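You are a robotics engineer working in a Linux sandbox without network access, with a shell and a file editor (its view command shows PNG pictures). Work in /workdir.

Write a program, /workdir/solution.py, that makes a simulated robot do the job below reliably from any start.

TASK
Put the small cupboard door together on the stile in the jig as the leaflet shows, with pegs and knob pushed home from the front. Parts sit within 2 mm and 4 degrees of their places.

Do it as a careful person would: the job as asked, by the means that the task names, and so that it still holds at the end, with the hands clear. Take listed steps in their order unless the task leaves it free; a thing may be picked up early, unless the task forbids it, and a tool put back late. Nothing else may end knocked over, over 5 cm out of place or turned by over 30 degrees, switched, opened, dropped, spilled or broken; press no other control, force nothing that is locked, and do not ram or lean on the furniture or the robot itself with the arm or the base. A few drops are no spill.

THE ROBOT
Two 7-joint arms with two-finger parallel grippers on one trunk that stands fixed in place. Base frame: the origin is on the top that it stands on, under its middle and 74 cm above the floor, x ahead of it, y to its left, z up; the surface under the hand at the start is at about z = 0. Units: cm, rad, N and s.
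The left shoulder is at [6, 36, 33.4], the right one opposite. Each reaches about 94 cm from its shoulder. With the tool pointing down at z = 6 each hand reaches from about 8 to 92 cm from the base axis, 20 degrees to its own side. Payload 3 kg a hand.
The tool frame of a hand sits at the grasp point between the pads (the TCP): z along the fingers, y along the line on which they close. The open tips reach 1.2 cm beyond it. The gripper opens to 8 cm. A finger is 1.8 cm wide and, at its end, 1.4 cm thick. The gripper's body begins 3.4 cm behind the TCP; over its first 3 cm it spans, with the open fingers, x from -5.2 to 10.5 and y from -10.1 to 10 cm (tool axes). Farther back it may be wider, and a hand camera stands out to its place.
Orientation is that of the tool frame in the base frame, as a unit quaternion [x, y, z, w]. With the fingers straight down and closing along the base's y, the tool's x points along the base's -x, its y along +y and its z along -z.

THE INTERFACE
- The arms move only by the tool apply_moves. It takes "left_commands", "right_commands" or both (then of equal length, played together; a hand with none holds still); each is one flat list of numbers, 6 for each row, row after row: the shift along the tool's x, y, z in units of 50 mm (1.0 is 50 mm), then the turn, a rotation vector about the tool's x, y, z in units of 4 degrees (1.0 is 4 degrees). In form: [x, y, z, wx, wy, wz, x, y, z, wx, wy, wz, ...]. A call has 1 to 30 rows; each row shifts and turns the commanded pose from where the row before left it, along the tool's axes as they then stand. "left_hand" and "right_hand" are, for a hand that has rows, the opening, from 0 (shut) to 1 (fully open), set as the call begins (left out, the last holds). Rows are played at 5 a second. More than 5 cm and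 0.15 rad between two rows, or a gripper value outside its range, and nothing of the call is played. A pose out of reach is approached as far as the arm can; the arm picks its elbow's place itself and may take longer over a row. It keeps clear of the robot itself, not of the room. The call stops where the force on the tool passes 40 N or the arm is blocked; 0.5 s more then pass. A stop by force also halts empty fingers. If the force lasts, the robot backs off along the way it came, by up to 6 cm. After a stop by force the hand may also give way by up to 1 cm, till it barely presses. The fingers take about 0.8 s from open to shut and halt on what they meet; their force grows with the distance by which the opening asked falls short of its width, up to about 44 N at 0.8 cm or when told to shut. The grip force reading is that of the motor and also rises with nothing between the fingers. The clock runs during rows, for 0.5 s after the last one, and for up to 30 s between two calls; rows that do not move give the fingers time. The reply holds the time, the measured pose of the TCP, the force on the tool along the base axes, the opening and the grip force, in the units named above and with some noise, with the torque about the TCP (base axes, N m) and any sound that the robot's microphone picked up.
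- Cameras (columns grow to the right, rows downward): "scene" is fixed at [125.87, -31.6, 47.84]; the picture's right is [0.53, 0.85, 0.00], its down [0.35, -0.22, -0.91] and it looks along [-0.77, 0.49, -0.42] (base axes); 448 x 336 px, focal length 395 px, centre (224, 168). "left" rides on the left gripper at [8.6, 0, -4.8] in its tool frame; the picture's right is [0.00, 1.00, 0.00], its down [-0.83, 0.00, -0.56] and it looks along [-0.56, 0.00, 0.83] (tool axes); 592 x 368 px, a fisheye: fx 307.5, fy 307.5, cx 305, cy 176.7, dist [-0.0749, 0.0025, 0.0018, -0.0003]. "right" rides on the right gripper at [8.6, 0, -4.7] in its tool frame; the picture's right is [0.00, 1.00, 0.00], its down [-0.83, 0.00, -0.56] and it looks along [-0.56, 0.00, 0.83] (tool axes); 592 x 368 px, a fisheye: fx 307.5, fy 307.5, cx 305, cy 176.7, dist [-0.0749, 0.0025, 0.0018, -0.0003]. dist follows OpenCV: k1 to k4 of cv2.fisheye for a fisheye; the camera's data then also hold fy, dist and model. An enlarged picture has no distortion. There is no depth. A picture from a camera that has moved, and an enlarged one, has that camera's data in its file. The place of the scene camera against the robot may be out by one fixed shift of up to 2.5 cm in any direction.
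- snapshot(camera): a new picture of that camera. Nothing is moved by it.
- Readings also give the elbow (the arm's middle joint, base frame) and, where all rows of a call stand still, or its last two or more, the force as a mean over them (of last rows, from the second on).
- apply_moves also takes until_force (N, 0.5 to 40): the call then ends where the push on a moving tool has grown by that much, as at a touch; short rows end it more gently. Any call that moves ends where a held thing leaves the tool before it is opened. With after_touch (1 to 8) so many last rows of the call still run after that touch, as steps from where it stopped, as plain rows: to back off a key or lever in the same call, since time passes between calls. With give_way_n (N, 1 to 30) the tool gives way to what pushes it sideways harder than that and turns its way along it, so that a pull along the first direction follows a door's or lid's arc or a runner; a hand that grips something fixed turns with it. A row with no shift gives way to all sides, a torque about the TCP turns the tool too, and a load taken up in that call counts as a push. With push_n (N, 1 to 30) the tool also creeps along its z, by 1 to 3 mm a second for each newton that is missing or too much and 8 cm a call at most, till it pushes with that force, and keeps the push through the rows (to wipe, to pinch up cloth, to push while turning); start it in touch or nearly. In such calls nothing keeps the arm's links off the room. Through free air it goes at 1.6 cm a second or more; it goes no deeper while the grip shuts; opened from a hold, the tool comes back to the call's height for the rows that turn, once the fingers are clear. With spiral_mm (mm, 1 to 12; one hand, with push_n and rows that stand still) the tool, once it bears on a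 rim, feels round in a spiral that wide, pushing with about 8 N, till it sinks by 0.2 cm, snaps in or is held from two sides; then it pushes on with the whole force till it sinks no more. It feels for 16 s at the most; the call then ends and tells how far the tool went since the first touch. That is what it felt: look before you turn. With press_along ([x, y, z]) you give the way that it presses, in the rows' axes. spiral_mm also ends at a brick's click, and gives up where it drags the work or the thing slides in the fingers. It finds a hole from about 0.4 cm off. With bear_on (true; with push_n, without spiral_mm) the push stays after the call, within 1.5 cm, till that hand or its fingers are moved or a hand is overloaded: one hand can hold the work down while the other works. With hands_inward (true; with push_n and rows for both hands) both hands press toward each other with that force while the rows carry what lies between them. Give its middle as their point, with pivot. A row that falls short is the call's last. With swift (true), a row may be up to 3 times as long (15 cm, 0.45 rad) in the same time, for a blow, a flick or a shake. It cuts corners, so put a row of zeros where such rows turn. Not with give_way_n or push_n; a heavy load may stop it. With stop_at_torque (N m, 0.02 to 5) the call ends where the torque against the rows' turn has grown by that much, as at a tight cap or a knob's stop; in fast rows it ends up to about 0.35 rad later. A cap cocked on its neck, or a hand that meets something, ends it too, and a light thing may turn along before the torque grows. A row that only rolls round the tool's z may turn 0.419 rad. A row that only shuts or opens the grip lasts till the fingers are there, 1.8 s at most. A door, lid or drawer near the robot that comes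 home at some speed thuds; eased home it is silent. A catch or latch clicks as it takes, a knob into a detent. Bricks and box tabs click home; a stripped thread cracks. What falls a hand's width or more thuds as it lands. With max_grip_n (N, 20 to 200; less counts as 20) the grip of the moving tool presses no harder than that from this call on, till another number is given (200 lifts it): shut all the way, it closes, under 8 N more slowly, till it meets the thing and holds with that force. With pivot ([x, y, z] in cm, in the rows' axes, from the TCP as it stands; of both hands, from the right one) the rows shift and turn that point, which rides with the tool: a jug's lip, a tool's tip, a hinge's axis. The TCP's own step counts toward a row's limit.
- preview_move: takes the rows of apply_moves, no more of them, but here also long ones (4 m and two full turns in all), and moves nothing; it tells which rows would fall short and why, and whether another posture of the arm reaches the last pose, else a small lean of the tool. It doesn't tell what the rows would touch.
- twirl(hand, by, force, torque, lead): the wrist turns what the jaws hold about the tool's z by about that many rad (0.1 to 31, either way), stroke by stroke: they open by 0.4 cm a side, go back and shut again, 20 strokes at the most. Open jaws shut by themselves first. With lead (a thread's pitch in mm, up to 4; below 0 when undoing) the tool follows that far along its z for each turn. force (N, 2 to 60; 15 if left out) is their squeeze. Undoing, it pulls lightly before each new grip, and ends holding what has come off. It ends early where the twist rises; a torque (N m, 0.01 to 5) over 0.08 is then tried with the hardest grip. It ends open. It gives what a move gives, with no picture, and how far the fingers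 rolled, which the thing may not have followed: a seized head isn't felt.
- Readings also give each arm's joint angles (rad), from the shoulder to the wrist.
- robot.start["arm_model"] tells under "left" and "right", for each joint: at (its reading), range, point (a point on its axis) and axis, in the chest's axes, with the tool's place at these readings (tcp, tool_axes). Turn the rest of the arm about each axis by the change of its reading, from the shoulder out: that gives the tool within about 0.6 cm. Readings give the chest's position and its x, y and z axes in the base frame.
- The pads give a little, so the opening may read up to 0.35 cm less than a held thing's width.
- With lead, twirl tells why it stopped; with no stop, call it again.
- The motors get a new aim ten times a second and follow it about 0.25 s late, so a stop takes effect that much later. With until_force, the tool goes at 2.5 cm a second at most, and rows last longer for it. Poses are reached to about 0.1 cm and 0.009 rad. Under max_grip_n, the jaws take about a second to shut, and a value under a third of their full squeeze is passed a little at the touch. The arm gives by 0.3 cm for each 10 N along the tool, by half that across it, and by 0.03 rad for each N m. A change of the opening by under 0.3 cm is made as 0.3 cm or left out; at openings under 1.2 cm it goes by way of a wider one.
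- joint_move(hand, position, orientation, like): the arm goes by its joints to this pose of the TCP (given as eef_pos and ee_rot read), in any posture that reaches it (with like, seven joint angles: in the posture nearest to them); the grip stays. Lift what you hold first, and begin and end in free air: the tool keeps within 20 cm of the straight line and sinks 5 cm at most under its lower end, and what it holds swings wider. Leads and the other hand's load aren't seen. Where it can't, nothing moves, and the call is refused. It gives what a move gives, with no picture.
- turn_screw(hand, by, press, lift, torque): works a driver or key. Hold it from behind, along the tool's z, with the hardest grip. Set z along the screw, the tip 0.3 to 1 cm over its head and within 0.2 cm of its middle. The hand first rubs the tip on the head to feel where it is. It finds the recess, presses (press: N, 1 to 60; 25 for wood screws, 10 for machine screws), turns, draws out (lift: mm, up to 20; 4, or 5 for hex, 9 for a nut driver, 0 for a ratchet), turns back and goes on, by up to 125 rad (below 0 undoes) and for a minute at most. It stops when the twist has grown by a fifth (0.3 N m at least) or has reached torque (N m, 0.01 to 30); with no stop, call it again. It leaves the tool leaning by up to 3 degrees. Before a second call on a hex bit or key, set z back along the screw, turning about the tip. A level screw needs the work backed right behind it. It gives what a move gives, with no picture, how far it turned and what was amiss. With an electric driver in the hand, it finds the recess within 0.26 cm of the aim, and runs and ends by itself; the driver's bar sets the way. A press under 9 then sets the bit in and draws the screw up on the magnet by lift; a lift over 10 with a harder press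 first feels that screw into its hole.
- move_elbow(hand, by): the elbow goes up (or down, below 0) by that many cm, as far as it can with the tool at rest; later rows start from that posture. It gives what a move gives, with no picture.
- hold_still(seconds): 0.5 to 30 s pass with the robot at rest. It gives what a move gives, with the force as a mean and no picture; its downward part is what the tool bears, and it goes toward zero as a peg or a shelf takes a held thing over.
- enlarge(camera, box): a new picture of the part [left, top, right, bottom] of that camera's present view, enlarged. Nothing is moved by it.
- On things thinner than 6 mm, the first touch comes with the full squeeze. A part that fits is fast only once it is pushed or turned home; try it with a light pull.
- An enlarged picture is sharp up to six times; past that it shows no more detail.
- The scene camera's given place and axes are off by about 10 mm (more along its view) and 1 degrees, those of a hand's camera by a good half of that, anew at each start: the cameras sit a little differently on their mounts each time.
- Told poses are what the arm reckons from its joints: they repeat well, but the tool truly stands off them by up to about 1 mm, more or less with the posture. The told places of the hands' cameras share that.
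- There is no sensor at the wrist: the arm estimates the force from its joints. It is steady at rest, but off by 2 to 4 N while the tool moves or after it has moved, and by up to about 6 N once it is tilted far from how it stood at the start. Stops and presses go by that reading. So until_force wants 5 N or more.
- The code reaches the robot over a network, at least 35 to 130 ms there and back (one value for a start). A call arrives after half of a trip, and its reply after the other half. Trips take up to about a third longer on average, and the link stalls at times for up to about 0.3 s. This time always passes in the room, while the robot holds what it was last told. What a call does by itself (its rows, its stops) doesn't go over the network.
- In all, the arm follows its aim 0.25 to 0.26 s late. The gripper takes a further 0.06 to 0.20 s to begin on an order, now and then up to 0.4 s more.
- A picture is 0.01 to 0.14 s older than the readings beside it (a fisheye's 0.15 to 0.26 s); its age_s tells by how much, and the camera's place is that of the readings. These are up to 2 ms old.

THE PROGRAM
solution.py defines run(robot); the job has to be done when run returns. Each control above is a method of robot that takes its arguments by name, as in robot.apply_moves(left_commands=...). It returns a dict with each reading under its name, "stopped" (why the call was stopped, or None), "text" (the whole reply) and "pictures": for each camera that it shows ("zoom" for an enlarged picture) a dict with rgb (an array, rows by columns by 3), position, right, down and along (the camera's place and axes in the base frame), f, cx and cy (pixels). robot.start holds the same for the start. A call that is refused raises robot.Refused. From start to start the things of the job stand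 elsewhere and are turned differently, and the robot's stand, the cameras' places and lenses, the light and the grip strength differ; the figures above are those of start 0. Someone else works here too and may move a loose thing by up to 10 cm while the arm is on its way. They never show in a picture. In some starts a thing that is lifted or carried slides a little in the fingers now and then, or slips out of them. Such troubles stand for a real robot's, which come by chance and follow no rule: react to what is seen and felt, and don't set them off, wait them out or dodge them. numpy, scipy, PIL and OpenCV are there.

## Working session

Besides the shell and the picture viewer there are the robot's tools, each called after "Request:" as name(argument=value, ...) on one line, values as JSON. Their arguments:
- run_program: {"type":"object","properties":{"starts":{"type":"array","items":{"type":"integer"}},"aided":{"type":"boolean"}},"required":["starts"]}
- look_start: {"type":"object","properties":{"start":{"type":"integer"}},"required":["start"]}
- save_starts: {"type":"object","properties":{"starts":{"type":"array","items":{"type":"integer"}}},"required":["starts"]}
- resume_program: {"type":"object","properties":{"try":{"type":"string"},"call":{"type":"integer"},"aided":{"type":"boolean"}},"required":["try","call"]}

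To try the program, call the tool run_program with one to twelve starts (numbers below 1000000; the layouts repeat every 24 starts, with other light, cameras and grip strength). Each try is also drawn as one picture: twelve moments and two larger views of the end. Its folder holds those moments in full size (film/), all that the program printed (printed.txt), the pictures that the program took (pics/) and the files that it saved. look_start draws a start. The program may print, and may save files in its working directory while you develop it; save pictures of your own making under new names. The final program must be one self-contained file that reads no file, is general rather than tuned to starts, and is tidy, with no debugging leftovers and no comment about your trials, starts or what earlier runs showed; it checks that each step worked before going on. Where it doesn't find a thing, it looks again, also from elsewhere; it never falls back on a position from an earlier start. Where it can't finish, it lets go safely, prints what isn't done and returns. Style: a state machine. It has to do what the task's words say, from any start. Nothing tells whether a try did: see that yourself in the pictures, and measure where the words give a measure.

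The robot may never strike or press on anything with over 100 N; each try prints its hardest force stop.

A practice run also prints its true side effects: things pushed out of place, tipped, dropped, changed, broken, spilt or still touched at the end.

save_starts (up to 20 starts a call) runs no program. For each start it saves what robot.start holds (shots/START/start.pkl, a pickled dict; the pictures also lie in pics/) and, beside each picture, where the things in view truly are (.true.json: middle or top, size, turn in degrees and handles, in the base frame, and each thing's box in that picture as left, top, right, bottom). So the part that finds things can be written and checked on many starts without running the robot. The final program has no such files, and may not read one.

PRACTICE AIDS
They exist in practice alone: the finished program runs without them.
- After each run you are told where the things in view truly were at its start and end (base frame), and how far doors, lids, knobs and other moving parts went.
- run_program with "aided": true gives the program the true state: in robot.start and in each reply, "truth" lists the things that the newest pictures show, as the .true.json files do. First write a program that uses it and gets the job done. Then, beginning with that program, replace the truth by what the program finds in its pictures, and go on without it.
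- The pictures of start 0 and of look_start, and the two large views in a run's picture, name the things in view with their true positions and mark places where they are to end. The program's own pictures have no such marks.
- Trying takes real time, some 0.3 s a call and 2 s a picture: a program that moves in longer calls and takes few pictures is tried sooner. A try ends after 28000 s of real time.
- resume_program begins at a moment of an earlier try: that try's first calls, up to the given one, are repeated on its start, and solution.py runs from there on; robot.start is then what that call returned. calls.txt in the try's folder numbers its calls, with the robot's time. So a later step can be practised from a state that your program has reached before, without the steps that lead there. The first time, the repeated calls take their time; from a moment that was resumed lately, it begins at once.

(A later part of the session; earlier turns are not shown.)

```bash
cd /workdir; cat src/j_job.py
```

```text
# ----------------------------------------------------------------------------
# The job
# ----------------------------------------------------------------------------
State = enum.Enum("State", "SURVEY SEARCH SORT CHOOSE SLIDE TAKE LAY_DOWN INSERT VERIFY PRESS CHECK "
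                           "RECOVER GIVE_UP FINISH END")
HOME = 0.12          # a part that stands out by less than this is home
TOLERANCE = 0.19     # and by less than this, once more pushing brings nothing
SETBACKS = 14        # so many may come between one part going home and the next; a miss counts half


class Job:
    """The state machine. Each state is the method of its name, which returns the next state."""

    def __init__(self, robot):
        self.rig = Rig(robot)
        self.bench = Bench(self.rig)
        self.slot = self.part = self.plan = self.helper = self.trouble = None
        self.state, self.setbacks, self.tries, self.checks = State.SURVEY, 0, 0, 0

    def run(self):
        while self.state is not State.END:
            log("---", self.state.name) if self.state.name not in "CHOOSE TAKE INSERT VERIFY" else None  # DBG
            checkpoint(self) if self.state.name in "CHOOSE CHECK" else None  # DBG
            try:
                self.state = getattr(self, self.state.name.lower())()
            except Exception as trouble:
                log(__import__('traceback').format_exc()) if not isinstance(trouble, Trouble) else None  # DBG
                log("!!! trouble in", self.state.name, trouble)  # DBG
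                self.trouble, self.setbacks = trouble, self.setbacks + (1 if self.state is State.INSERT else 2)
                self.state = (State.FINISH if self.state is State.GIVE_UP
                              else State.RECOVER if self.setbacks <= SETBACKS else State.GIVE_UP)

    # -- finding -------------------------------------------------------------
    def survey(self):
        if not self.bench.survey():
            raise Trouble("the board does not show clearly")
        return State.CHOOSE

    def search(self):
        bench = self.bench
        near = bench.lost[0].near
        bench.reset()
        bench.search(carry(bench.home, self.rig.rng.uniform((-35, -15, 0), (25, 20, 0))) if near is None else near)
        if bench.lost:
            bench.lost[0].near = None
            bench.survey()
        if bench.lost:
            raise Trouble(f"a {bench.lost[0].kind} is not to be found")
        return State.CHOOSE

    def sort(self):
        """Tell the middle rail from the end rails, and their grooved sides, by looking at the sides."""
        bench = self.bench
        rails = [b for b in bench.bodies if b.kind == "rail"]
        for rail, side in itertools.product(bench.loose("rail"), (-1, 1)):
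            if sort_rails(rails)[2] < 1.9 and abs(rail.grooves[int(side > 0)]) < 0.7 and not bench.read_side(rail, side):
                bench.lose(rail, rail.middle)
                bench.views = []
                return State.SEARCH
        if bench.views:
            bench.calibrate()
        middle, ends, lead = sort_rails(rails)
        log("lead", lead)  # DBG
        if lead < 0.7:
            return self.make_room(sorted(bench.loose("rail"), key=lambda rail: np.abs(rail.grooves).sum()))
        middle.shape = MIDDLE_RAIL
        for rail, side in ends.items():
            rail.shape = END_RAIL
            if side == 0:
                rail.place, rail.grooves = rail.place @ turn(Z, math.pi), rail.grooves[::-1]
        return State.CHOOSE

    # -- planning ------------------------------------------------------------
    def plan_for(self, part, slot):
        def liking(tools, targets):
            """A hand is better whose camera looks down, at the leading end, and into the place."""
            tips = np.einsum("nba,nb->na", tools[:, :3, :3], targets[:, :3, 3] + slot.lead * slot.way - tools[:, :3, 3])
            sight = unit(carry(inv(CAMERA_MOUNT), tips))
            into = np.einsum("nab,nb->na", (tools @ CAMERA_MOUNT)[:, :3, :3], sight) @ slot.way
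            return (3 * np.maximum(np.arccos(sight[:, 2]) - 0.4, 0) + 5 * np.maximum(0.5 - into, 0)
                    + 10 * np.maximum(into - 0.9, 0) * slot.is_pin + 2 * (tools[:, 2, 0] > 0.5))

        place = moved(slot.pose, -(0.3 if slot.is_pin else 0) * slot.way)
        return choose(self.rig, part, [place @ t for t in slot.turns], (slot.depth + 3.5) * slot.way, liking)

    def errands(self):
        """The best order for what comes next, as slot, part and plan; all rails are thought through together."""
        bench = self.bench
        step = next(step for step in bench.steps if not all(slot.part for slot in step))
        slots = [slot for slot in step if not slot.part]
        parts = [p for p in bench.loose(step[0].kind) if (p.shape is MIDDLE_RAIL) == (step[0].name == "middle rail")]
        orders = []
        for slot, part in itertools.product(slots if step[0].kind == "rail" else slots[:1], parts):
            orders.append([(slot, part, self.plan_for(part, slot))])
            if part.kind == "rail" and len(bench.loose("rail")) > 1:
                before = part.place
                slot.part, part.base, part.place = part, bench.hinge, slot.place
                orders[-1] += self.errands()
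                slot.part, part.base, part.place = None, bench.board, before
        return min(orders, key=lambda order: sum(plan.cost if plan else 100 - k for k, (_, _, plan) in enumerate(order)))

    def choose(self):
        bench = self.bench
        if not bench.found:
            return State.SURVEY
        bench.track()
        if any(arm.load for arm in self.rig.arms):
            return self.carry_on()
        self.tries = 0
        if bench.lost:
            return State.SEARCH
        if any(rail.shape is RAIL for rail in bench.loose("rail")):
            return State.SORT
        self.slot = next((slot for slot in bench.slots if slot.part and not slot.done), None)
        if self.slot:
            return State.VERIFY
        if all(slot.done for slot in bench.slots):
            return State.CHECK
        errands = self.errands()
        awkward = [part for _, part, plan in errands if plan is None]
        if awkward:
            try:
                return self.make_room(awkward)
            except Trouble:
                if errands[0][2] is None:
                    raise
        self.slot, self.part, self.plan = errands[0]
        return State.TAKE

    def carry_on(self):
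        """With a part in the hand: try its place again, or lay it down to take it afresh."""
        self.plan = self.plan_for(self.part, self.slot) if self.slot and self.tries < 4 else None
        if self.plan:
            return State.INSERT
        self.slot, self.plan = None, choose(self.rig, self.part, self.resting_places(self.part), -LIFT * Z)
        if not self.plan:
            raise Trouble(f"no place to lay the {self.part.kind} down")
        return State.LAY_DOWN

    def resting_places(self, part):
        bench = self.bench
        if part.kind == "rail":
            return [spot @ t for spot in free_spots(self.rig, bench.board, part) for t in HALF_TURNS]
        taken = [b.middle for b in bench.loose() if b is not part or part.kind != "stile"]
        racks = [bench.board.pose @ place for place in RACKS[part.kind]]
        turns = next(slot.turns for slot in bench.slots if slot.kind == part.kind)
        return [rack @ t for rack in racks if all(norm(rack[:3, 3] - m) > 2.5 for m in taken) for t in turns]

    def make_room(self, parts):
        """Plan to lay or slide one of the parts, or else a rail next to one, to where it is easy to take."""
        bench = self.bench
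        neighbours = [rail for rail in bench.loose("rail") if rail not in parts
                      and any(rail.boxes.gaps(np.eye(4)[None], part.boxes)[0] < 3 for part in parts)]
        self.slot = None
        for self.part in sorted(parts + neighbours, key=lambda part: part.moves // 3):
            if self.part.moves >= 6:
                continue
            lay = choose(self.rig, self.part, self.resting_places(self.part), -LIFT * Z, sure=False)
            slide = None
            if self.part.kind == "rail" and not (lay and lay.hold.sure):
                slide = choose_slide(self.rig, bench.board, self.part)
            if lay or slide:
                self.plan = slide or lay
                self.part.moves += 1
                return State.SLIDE if slide else State.TAKE
        raise Trouble(f"no hand can get at the {parts[0].kind}")

    # -- handling ------------------------------------------------------------
    def approach(self, arm, part, q, gap):
        """Bring the hand before the part and look at it once more. Tells whether it is there."""
        rig = self.rig
        rig.park(rig.other(arm))
        rig.jaws(arm, gap)
        rig.travel(arm, q)
        before = part.pose
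        if not self.bench.refit(part, arm):
            self.bench.lose(part, part.middle)
            return False
        far, angle = apart(before, part.pose)
        return far < 0.8 and (angle < 0.12 or part.kind in ("peg", "knob"))

    def slide(self):
        """Press on a lying rail with both fingertips and draw it along."""
        rig, rail, plan, arm = self.rig, self.part, self.plan, self.plan.arm
        log("=====", "slide", arm.name, untwist(rail.place), untwist(inv(self.bench.board.pose) @ plan.target))  # DBG
        if not self.approach(arm, rail, plan.q, PRESS_GAP):
            return State.CHOOSE
        touch = rail.pose @ plan.tool
        rig.settle(arm, moved(touch, 0.8 * Z))
        if rig.glide(arm, moved(touch, -0.7 * Z), 0.2, until_force=5) or abs(arm.middle[2] - touch[2, 3]) > 0.5:
            raise Trouble("the fingertips did not meet the rail's top")
        grip = inv(rail.pose) @ arm.pose
        rig.play(arm, [np.zeros(6)] * 5 + rig.rows(arm.pose, plan.target @ grip, 0.6), push_n=7,
                 press_along=(-arm.pose[2, :3]).tolist())
        reached = arm.pose @ inv(grip)
        rail.pose = moved(reached, (rail.middle[2] - reached[2, 3]) * Z)
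        rig.glide(arm, moved(arm.pose, 1.5 * Z))
        rig.glide(arm, arm.pose @ shift(z=-BACK))
        if not self.bench.refit(rail, arm, 3.0, 0.5):
            self.bench.lose(rail, rail.middle)
        return State.CHOOSE

    def grasp(self, arm, part, hold, before):
        """Go from so far before the grip to it, and shut the fingers on the part."""
        rig, grip = self.rig, part.pose @ hold.tool
        rig.settle(arm, moved(grip, before))
        if not rig.glide(arm, grip, 0.5, until_force=9):
            raise Trouble(f"the hand met something on its way to the {part.kind}")
        rig.jaws(arm, 0)
        log("shut", arm.gap, hold.width, arm.force)  # DBG
        if abs(arm.gap + 0.08 - hold.width) > (0.25 if hold.sure else 0.45):
            raise Trouble(f"the fingers missed the {part.kind}")
        part.base, part.place = arm, inv(hold.tool)
        arm.load, arm.hold = part, hold

    def take(self):
        rig, part, arm, hold = self.rig, self.part, self.plan.arm, self.plan.hold
        F = inv(self.bench.board.pose) @ self.plan.target @ hold.tool  # DBG
        log("=====", self.slot.name if self.slot else "lay " + part.kind, arm.name, round(self.plan.cost, 1), hold.sure, "x", F[:3, 0], "z", F[:3, 2], "at", F[:3, 3])  # DBG
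        if not self.approach(arm, part, self.plan.q_pick, hold.gap):
            return State.CHOOSE
        part.rest = part.place
        self.grasp(arm, part, hold, -3.5 * (part.pose @ hold.tool)[:3, 2])
        if not rig.glide(arm, moved(arm.pose, LIFT * Z), 1.0):
            raise Trouble(f"the {part.kind} did not come up")
        return State.INSERT if self.slot else State.LAY_DOWN

    def let_go(self, arm, base):
        """Ease off any push, open the fingers and draw the hand back."""
        if apart(arm.aim, arm.pose)[0] > 0.15:
            self.rig.glide(arm, arm.pose, 0.3)
        self.rig.jaws(arm, arm.gap + 0.9)
        arm.load.ride(base)
        arm.load = None
        self.rig.glide(arm, arm.aim @ shift(z=-BACK))

    def lay_down(self):
        rig, bench, part, arm, target = self.rig, self.bench, self.part, self.plan.arm, self.plan.target
        rig.park(rig.other(arm))
        rig.travel(arm, self.plan.q_place)
        self.feel_load(arm)
        target = inv(bench.board.pose) @ target
        bench.measure(arm, bench.look(arm, around(part)), bench.board.pose @ target)
        goal = bench.board.pose @ target @ inv(part.place)
        rig.settle(arm, moved(goal, (3.2 if part.kind == "panel" else 1.2) * Z))
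        rig.glide(arm, moved(goal, -0.4 * Z), 0.3, until_force=6)
        if abs(arm.middle[2] - goal[2, 3]) > 0.6 and self.tries < 6:
            raise Trouble(f"the {part.kind} did not come to rest")
        self.let_go(arm, bench.board)
        part.place = target
        if not bench.refit(part, arm, 1.5, 0.3):
            bench.lose(part, part.middle)
        return State.CHOOSE

    def feel_load(self, arm):
        if arm.gap < 0.3:
            raise Trouble(f"the {self.part.kind} left the fingers")
        if abs(arm.gap - arm.hold.width) > 0.5:
            arm.hold = arm.hold._replace(width=arm.gap, sure=False)

    def tool_for(self, ahead):
        """The tool's pose with the held part so far before its place."""
        slot, part = self.slot, self.part
        return moved(slot.nearest(part.pose, slot.pose), -ahead * slot.way) @ inv(part.place)

    def gauge(self, arm, earlier=()):
        """Measure the held part against its place. Gives the new views."""
        slot, part, bench = self.slot, self.part, self.bench
        self.feel_load(arm)
        window = CORNERS * slot.window @ bench.hinge.pose[:3, :3].T
        tip = part.middle + min(slot.lead, (slot.mouth - part.middle) @ slot.way) * slot.way
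        views = bench.look(arm, np.vstack([tip + window, slot.mouth + window]), self.helper)
        held, door = bench.measure(arm, views, shift(*slot.mouth), earlier)
        if door < 0.5:
            bench.found = self.tries < 2
            raise Trouble("the door is not where it was")
        if held < 0.45:
            raise Trouble(f"the {part.kind} does not show in the hand")
        return views

    def left_to_go(self, arm):
        return (self.tool_for(0)[:3, 3] - arm.middle) @ self.slot.way

    def push(self, arm, aim, force, step=0.3):
        """Push the held part on till so much is left or the force is reached. Gives what is left."""
        way = self.slot.way
        self.rig.glide(arm, moved(arm.aim, (self.tool_for(aim) - arm.aim)[:3, 3] @ way * way), step, until_force=force)
        self.feel_load(arm)
        left = self.left_to_go(arm)
        log("pushed", force, "left", round(left, 3), arm.force @ self.bench.hinge.pose[:3, :3], (arm.middle - self.tool_for(left)[:3, 3]) @ self.bench.hinge.pose[:3, :3])  # DBG
        return left

    def feel_in(self, arm):
        """Let the held part, which bears on a rim, feel round for its way in."""
        reply = self.rig.play(arm, np.zeros((3, 6)), push_n=10, spiral_mm=3.5,
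                              press_along=(self.slot.way @ arm.pose[:3, :3]).tolist())
        log("spiral", reply["text"].split("\n")[-1][:200])  # DBG

    def enter(self, arm):
        """Push the held part in gently, and see that it has truly entered. Gives what is left."""
        slot, part = self.slot, self.part
        enough = 0.3 if part.kind == "panel" else 1.26 if slot.pinched else slot.depth - 0.45
        left = self.push(arm, 0.1, 7) if slot.pinched else self.push(arm, -0.4, 10)
        if left > enough and self.tries and not slot.pinched:
            self.feel_in(arm)
            left = self.push(arm, -0.4, 10)
        if left < enough:
            self.gauge(arm)
            left, (off, angle) = self.left_to_go(arm), apart(self.tool_for(self.left_to_go(arm)) @ part.place, part.pose)
            log("entered", round(left, 2), round(off, 2), round(angle, 3))  # DBG
            if left < enough + 0.1 and off < 0.35 and angle < 0.2:
                return left
        raise Trouble(f"the {part.kind} does not go in")

    def drive_home(self, arm, left):
        """Push harder on the held part, which has entered, and let go of it."""
        slot, part = self.slot, self.part
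        for force in () if slot.pinched else (20, 30):
            if left > 0.08 or slot.is_pin and force == 20:
                left = self.push(arm, -0.04 * force, force, 0.15)
        if left > (1.4 if slot.is_pin else 0.4):
            raise Trouble(f"the {part.kind} does not go home")
        slot.part, slot.plan, part.slot = part, self.plan, slot
        self.let_go(arm, self.bench.hinge)
        return State.PRESS if slot.pinched else State.VERIFY

    def insert(self):
        rig, bench, slot, arm = self.rig, self.bench, self.slot, self.plan.arm
        self.feel_load(arm)
        if apart(arm.pose, self.tool_for(slot.depth + 2))[0] > 1:
            rig.park(rig.other(arm))
            rig.travel(arm, self.plan.q_place)
        bench.reset()
        rig.settle(arm, moved(self.tool_for(slot.depth + 2), bench.hinge.pose[:3, :3] @ slot.aside))
        self.feel_load(arm)
        way_in = [self.tool_for(ahead) for ahead in np.linspace(slot.depth + 0.6, 0, 4)]
        self.helper = bench.post_helper(arm, slot, way_in + [way_in[-1] @ shift(z=-BACK)])
        views = self.gauge(arm)
        if room_along(HAND + fingers(arm.gap), self.tool_for(0.9 * slot.is_pin)[None], rig.room + bench.others(self.part),
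                      -slot.depth * slot.way)[0] < -0.1:
            raise Trouble(f"the {self.part.kind} has slid too far in the fingers")
        rig.settle(arm, self.tool_for(slot.depth + 0.7))
        self.gauge(arm, views)
        rig.settle(arm, self.tool_for(slot.depth + 0.4))
        if slot.kind == "panel" and self.push(arm, slot.depth - 2.0, 10) > slot.depth - 1.7:
            raise Trouble("the panel does not pass between the tenons")
        return self.drive_home(arm, self.enter(arm))

    def verify(self):
        slot, bench = self.slot, self.bench
        bench.track()
        out = bench.inspect(slot)
        if out is None and slot.pinched and slot.presses < 3:
            return State.PRESS
        if out is None:
            bench.lose(slot.part, slot.part.middle)
            raise Trouble(f"the {slot.name} is not in its place")
        if out > (HOME if slot.presses < 2 else TOLERANCE):
            return State.PRESS
        slot.done, self.setbacks = True, 0
        return State.CHOOSE

    def press(self):
        """Bring home a part that stands out: pinch it against its stile, or take hold and push again."""
        rig, slot, part = self.rig, self.slot, self.slot.part
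        slot.presses += 1
        if slot.presses > 5:
            self.trouble = Trouble(f"the {slot.name} does not go home")
            return State.GIVE_UP
        if slot.pinched:
            return self.pinch_home()
        self.part, self.plan = part, slot.plan
        arm, hold = self.plan.arm, self.plan.hold
        rig.park(rig.other(arm))
        rig.jaws(arm, hold.width + 0.9)
        rig.travel(arm, self.plan.q_place)
        if self.bench.standing_out(slot, self.bench.look(arm, around(part, 2.0))) is None:
            return State.VERIFY
        target = inv(self.bench.home) @ self.plan.target
        part.pose = moved(self.bench.board.pose @ target, part.middle - (self.bench.board.pose @ target)[:3, 3])
        self.grasp(arm, part, hold, -3 * slot.way)
        slot.part = part.slot = None
        return self.drive_home(arm, slot.depth)

    def pinch_home(self):
        rig, slot, part = self.rig, self.slot, self.slot.part
        head = -part.shape.edges[:, 0, 1].min()
        width = head + 2.0

        def tool(lean, side):
            return slot.pose @ shift(0, 2 - width / 2, 0) @ turn(X, math.pi * (slot.place[2, 2] < 0)) @ pinch(side * Y, lean, (0, 0, 0))

        self.bench.track()
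        ways = list(itertools.product((0, -0.3, 0.3), (-1, 1)))
        tools, plans = np.array([tool(*way) for way in ways]), []
        for arm in rig.arms:
            q, costs = postures_along(rig, arm, tools, [-BACK * tools[:, :3, 2]], rig.obstacles(arm, alone=True))
            plans += [(cost + abs(way[0]), arm, posture, way) for cost, posture, way in zip(costs, q, ways)]
        cost, arm, q, way = min(plans, key=lambda plan: plan[0])
        if not np.isfinite(cost):
            raise Trouble(f"no hand reaches over the {slot.name}")
        rig.park(rig.other(arm))
        rig.jaws(arm, width + 3.4)
        rig.travel(arm, q)
        if self.bench.align(self.bench.look(arm, carry(slot.pose, CORNERS * [5, 4, 3])), slot.pose) < 0.45:
            raise Trouble("the door does not show clearly")
        rig.settle(arm, tool(*way) @ shift(z=-4))
        if not rig.glide(arm, tool(*way), 0.5, until_force=9):
            raise Trouble(f"the hand met something over the {slot.name}")
        rig.jaws(arm, 0)
        rig.read(rig.robot.hold_still(seconds=0.7))
        log("pinched", arm.name, arm.gap, width, arm.force @ self.bench.hinge.pose[:3, :3])  # DBG
        there = arm.gap > width - 0.5
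        rig.jaws(arm, width + 2.0)
        rig.glide(arm, arm.aim @ shift(z=-BACK))
        if not there:
            self.bench.lose(part, part.middle)
            raise Trouble(f"the {slot.name} is not in its hole")
        part.pose = slot.nearest(part.pose, slot.pose)
        return State.VERIFY

    def check(self):
        """Look over the whole door once more; a part that does not show in its place is looked at closely."""
        self.checks += 1
        doubtful = self.bench.review() if self.checks < 3 else []
        for slot in doubtful:
            slot.done = False
        return State.CHOOSE if doubtful else State.FINISH

    # -- when something went wrong ---------------------------------------------
    def recover(self):
        """Find out what the hands hold, and draw them back."""
        rig, bench, slot = self.rig, self.bench, self.slot
        rig.unseen = Boxes()
        rig.read(rig.robot.hold_still(seconds=1.0))
        for arm in rig.arms:
            part = arm.load
            if part and arm.gap < 0.3:
                near, arm.load = part.middle, None
                part.base, part.place = bench.board, part.rest
                if norm((near - part.middle)[:2]) > 3:
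                    bench.lose(part, near)
            if arm.load:
                self.tries += 1
                if slot and apart(arm.pose, self.tool_for(slot.depth / 2))[0] < slot.depth / 2 + 1.5:
                    rig.glide(arm, moved(arm.aim, (self.left_to_go(arm) - slot.depth - 2) * slot.way), 0.6)
                elif rig.clearance(arm, arm.q, rig.shell(arm), rig.obstacles(arm))[0] < 1.5:
                    rig.glide(arm, moved(arm.pose, LIFT * Z), until_force=15)
            elif rig.clearance(arm, arm.q, rig.shell(arm), rig.obstacles(arm))[0] < 1.5:
                rig.jaws(arm, max(arm.gap + 0.9, arm.hold.width + 0.9 if part else 0))
                rig.glide(arm, arm.pose @ shift(z=-BACK), until_force=15)
        for arm in rig.arms:
            if not arm.load:
                with contextlib.suppress(Trouble):
                    rig.park(arm)
        return State.CHOOSE

    def give_up(self):
        """Put down what a hand still holds."""
        rig, part, self.slot = self.rig, self.part, None
        for arm in rig.arms:
            if arm.load:
                with contextlib.suppress(Trouble, rig.robot.Refused):
                    self.plan = choose(rig, part, self.resting_places(part), -LIFT * Z)
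                    if self.plan:
                        self.lay_down()
            if arm.load:
                rig.glide(arm, moved(arm.pose, -arm.middle[2] * Z), 0.5, until_force=6)
                self.let_go(arm, self.bench.board)
        return State.FINISH

    def finish(self):
        for arm in self.rig.arms:
            with contextlib.suppress(Trouble, self.rig.robot.Refused):
                self.rig.park(arm)
        undone = [slot.name for slot in self.bench.slots if not slot.done]
        print(f"Not done: {', '.join(undone)} ({self.trouble})" if undone else "The door is together.")
        return State.END


def run(robot):
    (restored(robot) if robot.start["time"] > 1 else Job(robot)).run()  # DBG
    return  # DBG
    Job(robot).run()
```

```bash
cd /workdir; cat src/i_bench.py
```

```text
# ----------------------------------------------------------------------------
# The bench: what the pictures have shown of the things on the table
# ----------------------------------------------------------------------------
# Pairs of an eye and what it looks at, in the board frame.
SURVEY = {"right": [((-25, 2, 42), (-22, 2, 2)), ((-44, 8, 33), (-22, -2, 2)), ((-16, 26, 44), (-14, 8, 2)),
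                    ((-8, 8, 44), (-2, 28, 12))],
          "left": [((2, -6, 42), (-12, 0, 2)), ((-22, -32, 30), (-22, -8, 3)), ((-2, 14, 40), (-14, 8, 2)),
                   ((16, -28, 32), (12, -4, 3))]}

# How far a fit may move each kind of thing: three shifts and three turns.
HAND_MOUNT = [0.6, 0.6, 1.0, 0.012, 0.012, 0.012]
SCENE_MOUNT = [1.5, 1.5, 2.5, 0.02, 0.02, 0.02]
FREE = [1, 1, 1, 0.03, 0.03, 0.03]
STEADY = [0.04, 0.04, 0.04, 0.001, 0.001, 0.001]
SWAY = [0.05, 0.05, 0.05, 0.001, 0.001, 0.001]
NEARBY = [0.15, 0.15, 0.15, 0.004, 0.004, 0.004]
ON_BOARD = [0.05, 0.05, 0.02, 0.003, 0.003, 0.003]
IN_JOINT = [0.03, 0.03, 0.02, 0.012, 0.012, 0.012]
LOOSE = [0.3, 0.3, 0.2, 0.04, 0.04, 0.06]
IN_HAND = [0.3, 0.05, 0.3, 0.01, 0.06, 0.01]
ASKEW = [0.3, 0.3, 0.3, 0.1, 0.1, 0.1]


class Lost:
    """A part that has to be looked for, near a point or anywhere."""

    def __init__(self, kind, near):
        self.kind, self.near = kind, near


def directions(headings, heights):
    return np.array([[math.cos(a) * math.cos(e), math.sin(a) * math.cos(e), math.sin(e)]
                     for a, e in grid(headings, heights) * DEG])


def around(body, margin=1.0):
    """The corners of a box round the body."""
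    ends = body.shape.edges[:, :2].reshape(-1, 3)
    return carry(body.pose, grid(*np.transpose([ends.min(axis=0) - margin, ends.max(axis=0) + margin])))


class Bench:
    """The board, the door and the loose parts, and the ways to look at them.

    The board is fitted anew wherever a hand works, which takes up that arm's own error there;
    home is its pose from the survey, kept up with the scene camera.
    """

    def __init__(self, rig):
        self.rig, self.rng = rig, rig.rng
        self.board, self.home = Body("board", BOARD, np.eye(4)), None
        self.hinge, self.hinge_home = Body("hinge stile", HINGE_STILE, HINGE_AT, self.board), HINGE_AT
        self.leaflet = Body("leaflet", LEAFLET, np.eye(4))
        self.steps = door_steps(self.hinge)
        self.slots = [slot for step in self.steps for slot in step]
        self.bodies = rig.bodies = [self.board, self.hinge]
        self.bodies += [Part(kind, place, self.board) for kind, places in RACKS.items() for place in places]
        self.lost = [Lost("rail", None) for _ in JOINTS]
        self.views, self.found, self.watched = [], False, None     # watched: the scene camera's own error

    def loose(self, *kinds):
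        return [b for b in self.bodies if isinstance(b, Part) and b.base is self.board and b.kind in (kinds or Part.KINDS)]

    def others(self, body):
        return boxes_of([b for b in self.bodies if b is not body])

    def reset(self):
        """Put board and door back at home."""
        self.board.pose, self.hinge.place = self.home, self.hinge_home
        for slot in self.slots:
            if slot.done:
                slot.part.place = slot.nearest(slot.part.place)

    def track(self):
        """Follow the board, which may have slid on the table, with the scene camera."""
        self.reset()
        view = self.rig.picture(None, carry(self.home, grid((-36, 30), (-18, 18), (0, 8))))
        slack = {self.board: [0.5, 0.5, 0.001, 0.0001, 0.0001, 0.02], self.hinge: None}
        share, _ = fit([view], slack, self.bodies, reach=(0.8, 0.4, 0.2, 0.1))[self.board]
        log("track low", share) if share <= 0.55 else None  # DBG
        if share > 0.55:
            if self.watched is None:
                self.watched = inv(self.home) @ self.board.pose
            now = self.board.pose @ inv(self.watched)
            if np.dot(apart(self.home, now), (1, 20)) > 0.1:
                log("track", round(share, 2), untwist(inv(self.home) @ now)[[0, 1, 5]])  # DBG
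                self.home = now
        self.reset()

    def lose(self, part, near):
        if part.slot:
            part.slot.part, part.slot.done = None, False
        self.bodies.remove(part)
        self.lost.append(Lost(part.kind, near))

    # -- the whole table -----------------------------------------------------
    def tour(self, stations, span):
        """Pictures from the stations, taken from above all that may stand on the table, and of the span."""
        rig, views = self.rig, []
        rig.unseen = Boxes.span((-45, 38), both(24), (0, 16)).at(self.board.pose)
        if self.leaflet not in self.bodies:
            rig.unseen += Boxes.span(both(35), (17, 55), (0, 27)).at(self.board.pose)
        for arm in rig.arms:
            rig.park(arm, unless_above=30)
        for arm in rig.arms[::-1]:
            own = []
            for eye, target in stations[arm.name]:
                offsets = np.vstack([np.zeros(3), 6 * np.eye(3), -6 * np.eye(3)[:2], 8 * self.rng.normal(size=(3, 3))])
                q, cost = rig.viewpoint(arm, carry(self.board.pose, target), carry(self.board.pose, eye + offsets),
                                        0.15 * norm(offsets, axis=1), own)
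                if np.isfinite(cost):
                    rig.travel(arm, q)
                    own.append(rig.picture(arm, carry(arm.pose @ CAMERA_MOUNT, grid((-7.2, 7.2), (-7.8, 5.5), [10]))))
            rig.park(arm)
            views += own
        rig.unseen = Boxes()
        return views + [rig.picture(None, carry(self.board.pose, points)) for points in span]

    def mounts(self, views, sway):
        rig = self.rig
        return {rig.left.lens: HAND_MOUNT, rig.right.lens: HAND_MOUNT, rig.scene_lens: SCENE_MOUNT,
                **dict.fromkeys(views, sway)}

    def survey(self):
        """Find the board, how the cameras sit, the leaflet and the lost parts. Tells whether the board was found."""
        rig = self.rig
        if self.home is None:
            cameras = {"left": rig.left, "right": rig.right, "scene": None}
            self.board.pose, _ = find_board([rig.view_of(p, cameras[name]) for name, p in rig.cameras.items()], self.rng)
        views = self.views = self.tour(SURVEY, [grid((-42, end), (-22, 24), (0, 10)) for end in (36, 2)])
        self.board.pose, _ = find_board(views, self.rng, self.board.pose)
        marks = [self.hinge] + self.loose("stile", "panel") + [s.part for s in self.slots if s.part and not s.is_pin]
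        slack = {self.board: [3, 3, 0.05, 0.001, 0.001, 0.1], **dict.fromkeys(marks)}
        fit(views, {**slack, **self.mounts([], None)}, rough=(3, 2, 1.2), reach=(), count=200)
        fit(views, {**slack, **self.mounts(views, FREE)}, rough=(1.5, 1, 0.6), reach=(0.8, 0.5, 0.3, 0.2), count=200)
        slack.update(dict.fromkeys(marks, ON_BOARD))
        shares = fit(views, {**slack, **self.mounts(views, STEADY)}, reach=(0.15, 0.1), count=200)
        log([untwist(l.fix) for l in self.mounts([], None)], [round(norm(v.sway[:3, 3]), 2) for v in views])  # DBG
        log("board", shares)  # DBG
        self.home, self.hinge_home, self.watched = self.board.pose, self.hinge.place, None
        self.leaflet.pose, _ = find_leaflet(views, self.board, self.rng)
        if self.leaflet not in self.bodies:
            self.bodies.append(self.leaflet)
        fit(views, {self.leaflet: [1, 1, 0.01, 0.001, 0.001, 0.05]}, self.bodies, reach=(0.8, 0.4, 0.2))
        self.found = min(shares[self.board][0], shares[self.hinge][0]) > 0.65
        if self.found:
            self.identify(views)
        return self.found

    def calibrate(self):
        """Refine the cameras' mounts, the board and the parts with all pictures since the survey."""
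        slack = {self.board: [0.3, 0.3, 0.05, 0.001, 0.001, 0.01], self.hinge: ON_BOARD}
        slack.update(dict.fromkeys(self.loose("rail", "stile", "panel"), [0.2, 0.2, 0.2, 0.03, 0.03, 0.03]))
        fit(self.views, {**slack, **self.mounts(self.views, STEADY)}, self.bodies, reach=(0.4, 0.2, 0.1, 0.06), count=150)
        self.home, self.hinge_home, self.views, self.watched = self.board.pose, self.hinge.place, [], None

    def identify(self, views):
        """Give up the loose parts that the views don't show in their places, and find the lost ones."""
        for part in self.loose():
            before = part.place
            share, count = fit(views, {part: LOOSE}, self.bodies, reach=(0.5, 0.25, 0.12), count=100)[part]
            if count > 30 and share < 0.5:
                log("missing", part.kind, round(share, 2), count)  # DBG
                self.lose(part, carry(self.board.pose, before[:3, 3]))
            elif count < 100:
                part.place = before
        for lost in sorted(self.lost, key=lambda lost: list(Part.KINDS).index(lost.kind)):
            region = (self.board.middle, 60) if lost.near is None else (lost.near, 20)
            found = find_part(lost.kind, Part.KINDS[lost.kind][0], views, self.board, self.bodies, self.rng, *region)
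            if found is not None:
                self.bodies.append(Part(lost.kind, inv(self.board.pose) @ found, self.board))
                self.lost.remove(lost)
                log("found", lost.kind, untwist(self.bodies[-1].place))  # DBG

    def search(self, near):
        """Look for the lost parts from all round a point."""
        spot = np.append(carry(inv(self.board.pose), near)[:2], 2.0)
        turned = self.rng.uniform(0, 60)
        ring = [spot + 32 * way for way in directions(turned + np.arange(0, 360, 72), [58])] + [spot + 32 * Z]
        ring.sort(key=lambda eye: carry(self.board.pose, eye)[1])
        stations = {"right": [(eye, spot) for eye in ring[:3]], "left": [(eye, spot) for eye in ring[3:]]}
        views = self.tour(stations, [spot + CORNERS * [16, 16, 6]])
        fit(views, {self.board: None, self.hinge: None, **dict.fromkeys(views, NEARBY)}, self.bodies, reach=(0.3, 0.15))
        keep(views[:3], self.bodies, "search")  # DBG
        self.identify(views)

    # -- one thing from near by ----------------------------------------------
    def look_at(self, target, eyes, penalties=None):
        """Bring the camera that does it most easily to one of the eyes; the arm, or None."""
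        rig = self.rig
        choices = [(*rig.viewpoint(arm, target, eyes, penalties), arm) for arm in rig.arms if len(eyes)]
        q, cost, arm = min(choices, key=lambda choice: choice[1], default=(None, np.inf, None))
        if not np.isfinite(cost):
            return None
        rig.park(rig.other(arm))
        rig.travel(arm, q)
        return arm

    def look(self, arm, points, helper=None):
        """Enlarged pictures of the points by the arm's camera, the scene camera and the helper's camera."""
        others = [None, helper] if helper else [None]
        return [self.rig.picture(arm, points)] + [self.rig.picture(a, points).ride(self.board, self.home) for a in others]

    def post_helper(self, arm, slot, tools):
        """Bring the other hand's camera to see the slot from another side, clear of the arm at these poses.

        Gives that hand, or None.
        """
        rig, helper, target = self.rig, self.rig.other(arm), slot.mouth - 0.8 * slot.way
        postures, _ = arm.chain.solve(np.array(tools), [arm.q] * len(tools), 12)
        swept = [(HAND + fingers(arm.gap + 0.9)).at(tool) + arm.limbs(q) for tool, q in zip(tools, postures)]
        screens = self.others(arm.load) + swept[0]
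        marks = np.vstack([slot.mouth + slot.corners @ self.hinge.pose[:3, :3].T - back * slot.way for back in (0.3, 0.9, 1.6)])
        sights = unit(target - np.array([(tools[0] @ CAMERA_MOUNT)[:3, 3], rig.cameras["scene"]["position"]]))
        ways = directions(range(0, 360, 15), (5, 20, 35, 50))
        eyes = np.vstack([target + far * slot.viewing * ways for far in (1.1, 1.5, 1.9)])
        ways = unit(eyes - target)
        hidden = np.array([screens.hide(eye, marks).mean() for eye in eyes])
        costs = (3 * (ways @ slot.way) ** 2 + (ways @ sights.T) ** 2 @ [2, 1] + 4 * hidden
                 + 0.06 * norm(eyes - target, axis=1) + self.rng.uniform(0, 0.4, len(eyes)))
        order = [k for k in np.argsort(costs) if hidden[k] < 0.4 and screens.distances(eyes[k:k + 1]).min() > 5]
        order = order[:10] + order[10:100:3]
        rig.unseen = sum(swept, Boxes()).grown(1.0)
        try:
            q, cost = rig.viewpoint(helper, target, eyes[order], costs[order]) if order else (None, np.inf)
            if np.isfinite(cost):
                rig.travel(helper, q)
                log("helper", round(cost, 1), carry(inv(self.hinge.pose), (helper.pose @ CAMERA_MOUNT)[:3, 3]) - carry(inv(self.hinge.pose), target))  # DBG
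                return helper
        except NoWay:
            log("no way for the helper")  # DBG
            return None
        finally:
            rig.unseen = Boxes()
        log("no helper", len(order))  # DBG
        return None

    def read_side(self, rail, side):
        """Look for a groove in one of a rail's narrow sides. Tells whether the rail is still there."""
        screens, scored = self.others(rail), []
        for eye in np.vstack([rail.middle + far * directions(range(0, 360, 20), (22, 33, 44, 55, 75)) for far in (22, 34)]):
            if side * (eye - rail.middle) @ rail.pose[:3, 0] > 0.4 * norm(eye - rail.middle):
                seen, square = side_in_sight(rail, side, eye, screens)
                if seen.sum() >= 8:
                    scored.append((3 * (1 - square) + 1.5 * (1 - seen.mean()) + 0.02 * norm(eye - rail.middle), eye))
        scored.sort(key=lambda s: s[0])
        scored = scored[:6] + scored[6:42:3]
        arm = self.look_at(rail.middle, np.array([s[1] for s in scored]), np.array([s[0] for s in scored]))
        if arm is None:
            return True
        view = self.rig.picture(arm, around(rail))
        there = seek([view], rail, shift(*rail.middle), [1.2, 1.2, 0.2, 0.03, 0.03, 0.15], LOOSE, self.bodies, self.rng) > 0.6
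        keep([view], self.bodies, "side")  # DBG
        if there:
            rail.grooves[int(side > 0)] += groove_evidence(view, rail, side, screens)
            self.views += [view] if self.views else []
        return there

    def fit_door(self, views, focus, reach, extra=None):
        """Fit board and door, and the extra bodies with their slack, as they stand round the focus."""
        slack = {self.board: (focus, NEARBY), self.hinge: ON_BOARD, **{view: SWAY for view in views if view.base}}
        for slot in self.slots:
            if slot.done and not slot.is_pin:
                slot.part.place = slot.nearest(slot.part.place)
                slack[slot.part] = (self.hinge.pose @ shift(slot.place[0, 3]), IN_JOINT)
        return fit(views, {**slack, **(extra or {})}, self.bodies, reach=reach)

    def locate(self, view, focus, door):
        """Fit the board to one hand camera's view, from several starts across it."""
        trials = []
        for step in sorted(0.22 * grid((0, -1, 1), (0, -1, 1)), key=norm):
            self.board.pose = moved(self.home, view.pose[:3, :2] @ step)
            shares = fit([view], {self.board: (focus, NEARBY), **dict.fromkeys(door)}, self.bodies,
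                         reach=(0.2, 0.1, 0.06), count=120)
            drift = norm(carry(self.board.pose @ inv(self.home), focus[:3, 3]) - focus[:3, 3])
            trials.append((overall(shares.values()) - 0.2 * drift, self.board.pose))
            if trials[-1][0] > 0.85:
                break
        self.board.pose = max(trials, key=lambda trial: trial[0])[1]
        self.note = f"{trials[0][0]:.2f}>{max(t[0] for t in trials):.2f} {carry(inv(self.home) @ self.board.pose @ inv(self.home), focus[:3, 3]) - carry(inv(self.home), focus[:3, 3])}"  # DBG

    def align(self, views, focus):
        """Fit board and door afresh, and tie the other cameras' views to them. Gives the share that matches."""
        self.reset()
        door = [self.hinge] + [slot.part for slot in self.slots if slot.done and not slot.is_pin]
        fit(views[1:2], {self.board: None, **dict.fromkeys(door), views[1]: NEARBY}, self.bodies,
            reach=(0.3, 0.15, 0.1), count=150)
        note = ""  # DBG
        for view in views[2:]:
            self.locate(view.ride(None, None), focus, door)
            view.ride(self.board, self.board.pose)
            note = "helper " + self.note  # DBG
        self.locate(views[0], focus, door)
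        share = overall(self.fit_door(views, focus, (0.16, 0.08)).values())
        log("  align", round(share, 2), self.note, note)  # DBG
        return share

    def refit(self, part, arm, far=1.2, angle=0.15):
        """Look at a loose part and fit it anew, so far from where it was. Tells whether it is there."""
        views, before = self.look(arm, around(part, far + 1)), part.place
        self.align(views, shift(*part.middle))
        share = seek(views, part, shift(*part.middle), [far, far, 0.2, 0.03, 0.03, angle], LOOSE, self.bodies, self.rng)
        if share > 0.5:
            share = self.fit_door(views, shift(*part.middle), (0.15, 0.1, 0.06), {part: LOOSE})[part][0]
        keep(views, self.bodies, "refit")  # DBG
        if share < 0.6:
            part.place = before
        return share >= 0.6

    def measure(self, arm, views, focus, earlier=()):
        """Fit the held part and the door together, to the earlier views too unless the part has slid since.

        Gives the shares of the part's and the door's edges that match.
        """
        part, slack = arm.load, IN_HAND if arm.hold.sure else ASKEW
        for view, before in zip(views[1:], earlier[1:]):
            view.home, view.sway = before.home, before.sway
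        if not earlier or fit(views, {part: None}, self.bodies, reach=(0.1,))[part][0] < 0.65:
            earlier = []
            self.align(views, focus)
            seek(views, part, arm.pose, np.array(slack) * [4, 2, 4, 4, 6, 1], slack, self.bodies, self.rng)
        shares = self.fit_door(views + earlier, focus, (0.16, 0.08, 0.05), {part: (arm.pose, slack)})
        held, _ = shares.pop(part)
        log("measure", part.kind, round(held, 2), "door", round(overall(shares.values()), 2), "hand", untwist(part.place @ arm.hold.tool), len(earlier))  # DBG
        keep(views, self.bodies, "measure")  # DBG
        return held, overall(shares.values())

    def standing_out(self, slot, views):
        """How far the slot's part stands out of its place; None where the views don't show it there."""
        part, done, trials = slot.part, slot.done, []
        slot.done = False
        if self.align(views, slot.pose) < 0.45:
            raise Trouble("the door does not show clearly")
        place, way = slot.nearest(part.pose, slot.pose), slot.way
        for out in (0, 0.25, 0.5, 0.8, 1.1, 1.5, 1.9, 2.3):
            part.pose, droop = moved(place, -out * way), slot.is_pin * min(out, 1.0)
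            slack = (frame(way, X + Y + Z, slot.mouth), [0.03, 0.03, 0.2, 0.01 + 0.06 * droop, 0.01 + 0.06 * droop, 0.01])
            share, count = fit(views, {part: slack}, self.bodies, reach=(0.2 + 0.2 * droop, 0.12, 0.06), count=200)[part]
            trials.append((share * min(1, count / 30), part.place))
        share, part.place = max(trials, key=lambda trial: trial[0])
        slot.done = done
        out = max((place[:3, 3] - carry(part.pose, p) + place[:3, :3] @ p) @ way for p in slot.corners)
        log("out", slot.name, round(out, 3), [round(t[0], 2) for t in trials])  # DBG
        keep(views, self.bodies, "verify")  # DBG
        return out if share > 0.5 else None

    def inspect(self, slot):
        """How far the slot's part stands out, seen from near by across its way in."""
        part, place = slot.part, slot.pose
        target = place[:3, 3] - (0.6 if slot.is_pin else 0) * slot.way
        ways = directions(range(180, 361, 15), (5, 20, 35, 50, 65, 80)) @ self.hinge.pose[:3, :3].T
        slant = np.abs(ways @ slot.way) if slot.is_pin else 1 - ways @ -self.hinge.pose[:3, 1]
        good = (slant > 0.15) & (slant < 0.6) if slot.is_pin else slant < 0.3
        eyes = np.vstack([target + far * slot.viewing * ways[good] for far in (1, 1.4)])
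        costs = np.tile(3 * slant[good], 2) + 0.04 * norm(eyes - target, axis=1)
        free = [not self.others(part).grown(-0.1).hide(eye, target[None] - 0.7 * self.hinge.pose[:3, 1])[0] for eye in eyes]
        order = [k for k in np.argsort(costs) if free[k]]
        order = order[:6] + order[6:48:3]
        arm = self.look_at(target, eyes[order], costs[order])
        if arm is None:
            raise Trouble(f"no camera gets a view of the {slot.name}")
        return self.standing_out(slot, self.look(arm, around(part, 2.0)))

    def review(self):
        """The slots whose parts do not show in their places in a picture of the whole door."""
        middle = self.hinge.pose @ shift(z=6.1)
        ways = directions(range(240, 301, 15), (35, 45, 55)) @ self.hinge.pose[:3, :3].T
        arm = self.look_at(middle[:3, 3], middle[:3, 3] + 28 * ways, 2 * np.abs(ways @ middle[:3, 0]))
        if arm is None:
            raise Trouble("no camera gets a view of the door")
        views = self.look(arm, carry(middle, CORNERS * [14, 4, 9]))
        self.align(views, middle)
        shares = fit(views[:1], {slot.part: IN_JOINT for slot in self.slots}, self.bodies, reach=(0.12, 0.08))
        log("review", shares)  # DBG
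        keep(views, self.bodies, "review")  # DBG
        return [slot for slot in self.slots if shares[slot.part][0] < 0.5 and shares[slot.part][1] > 20]
```

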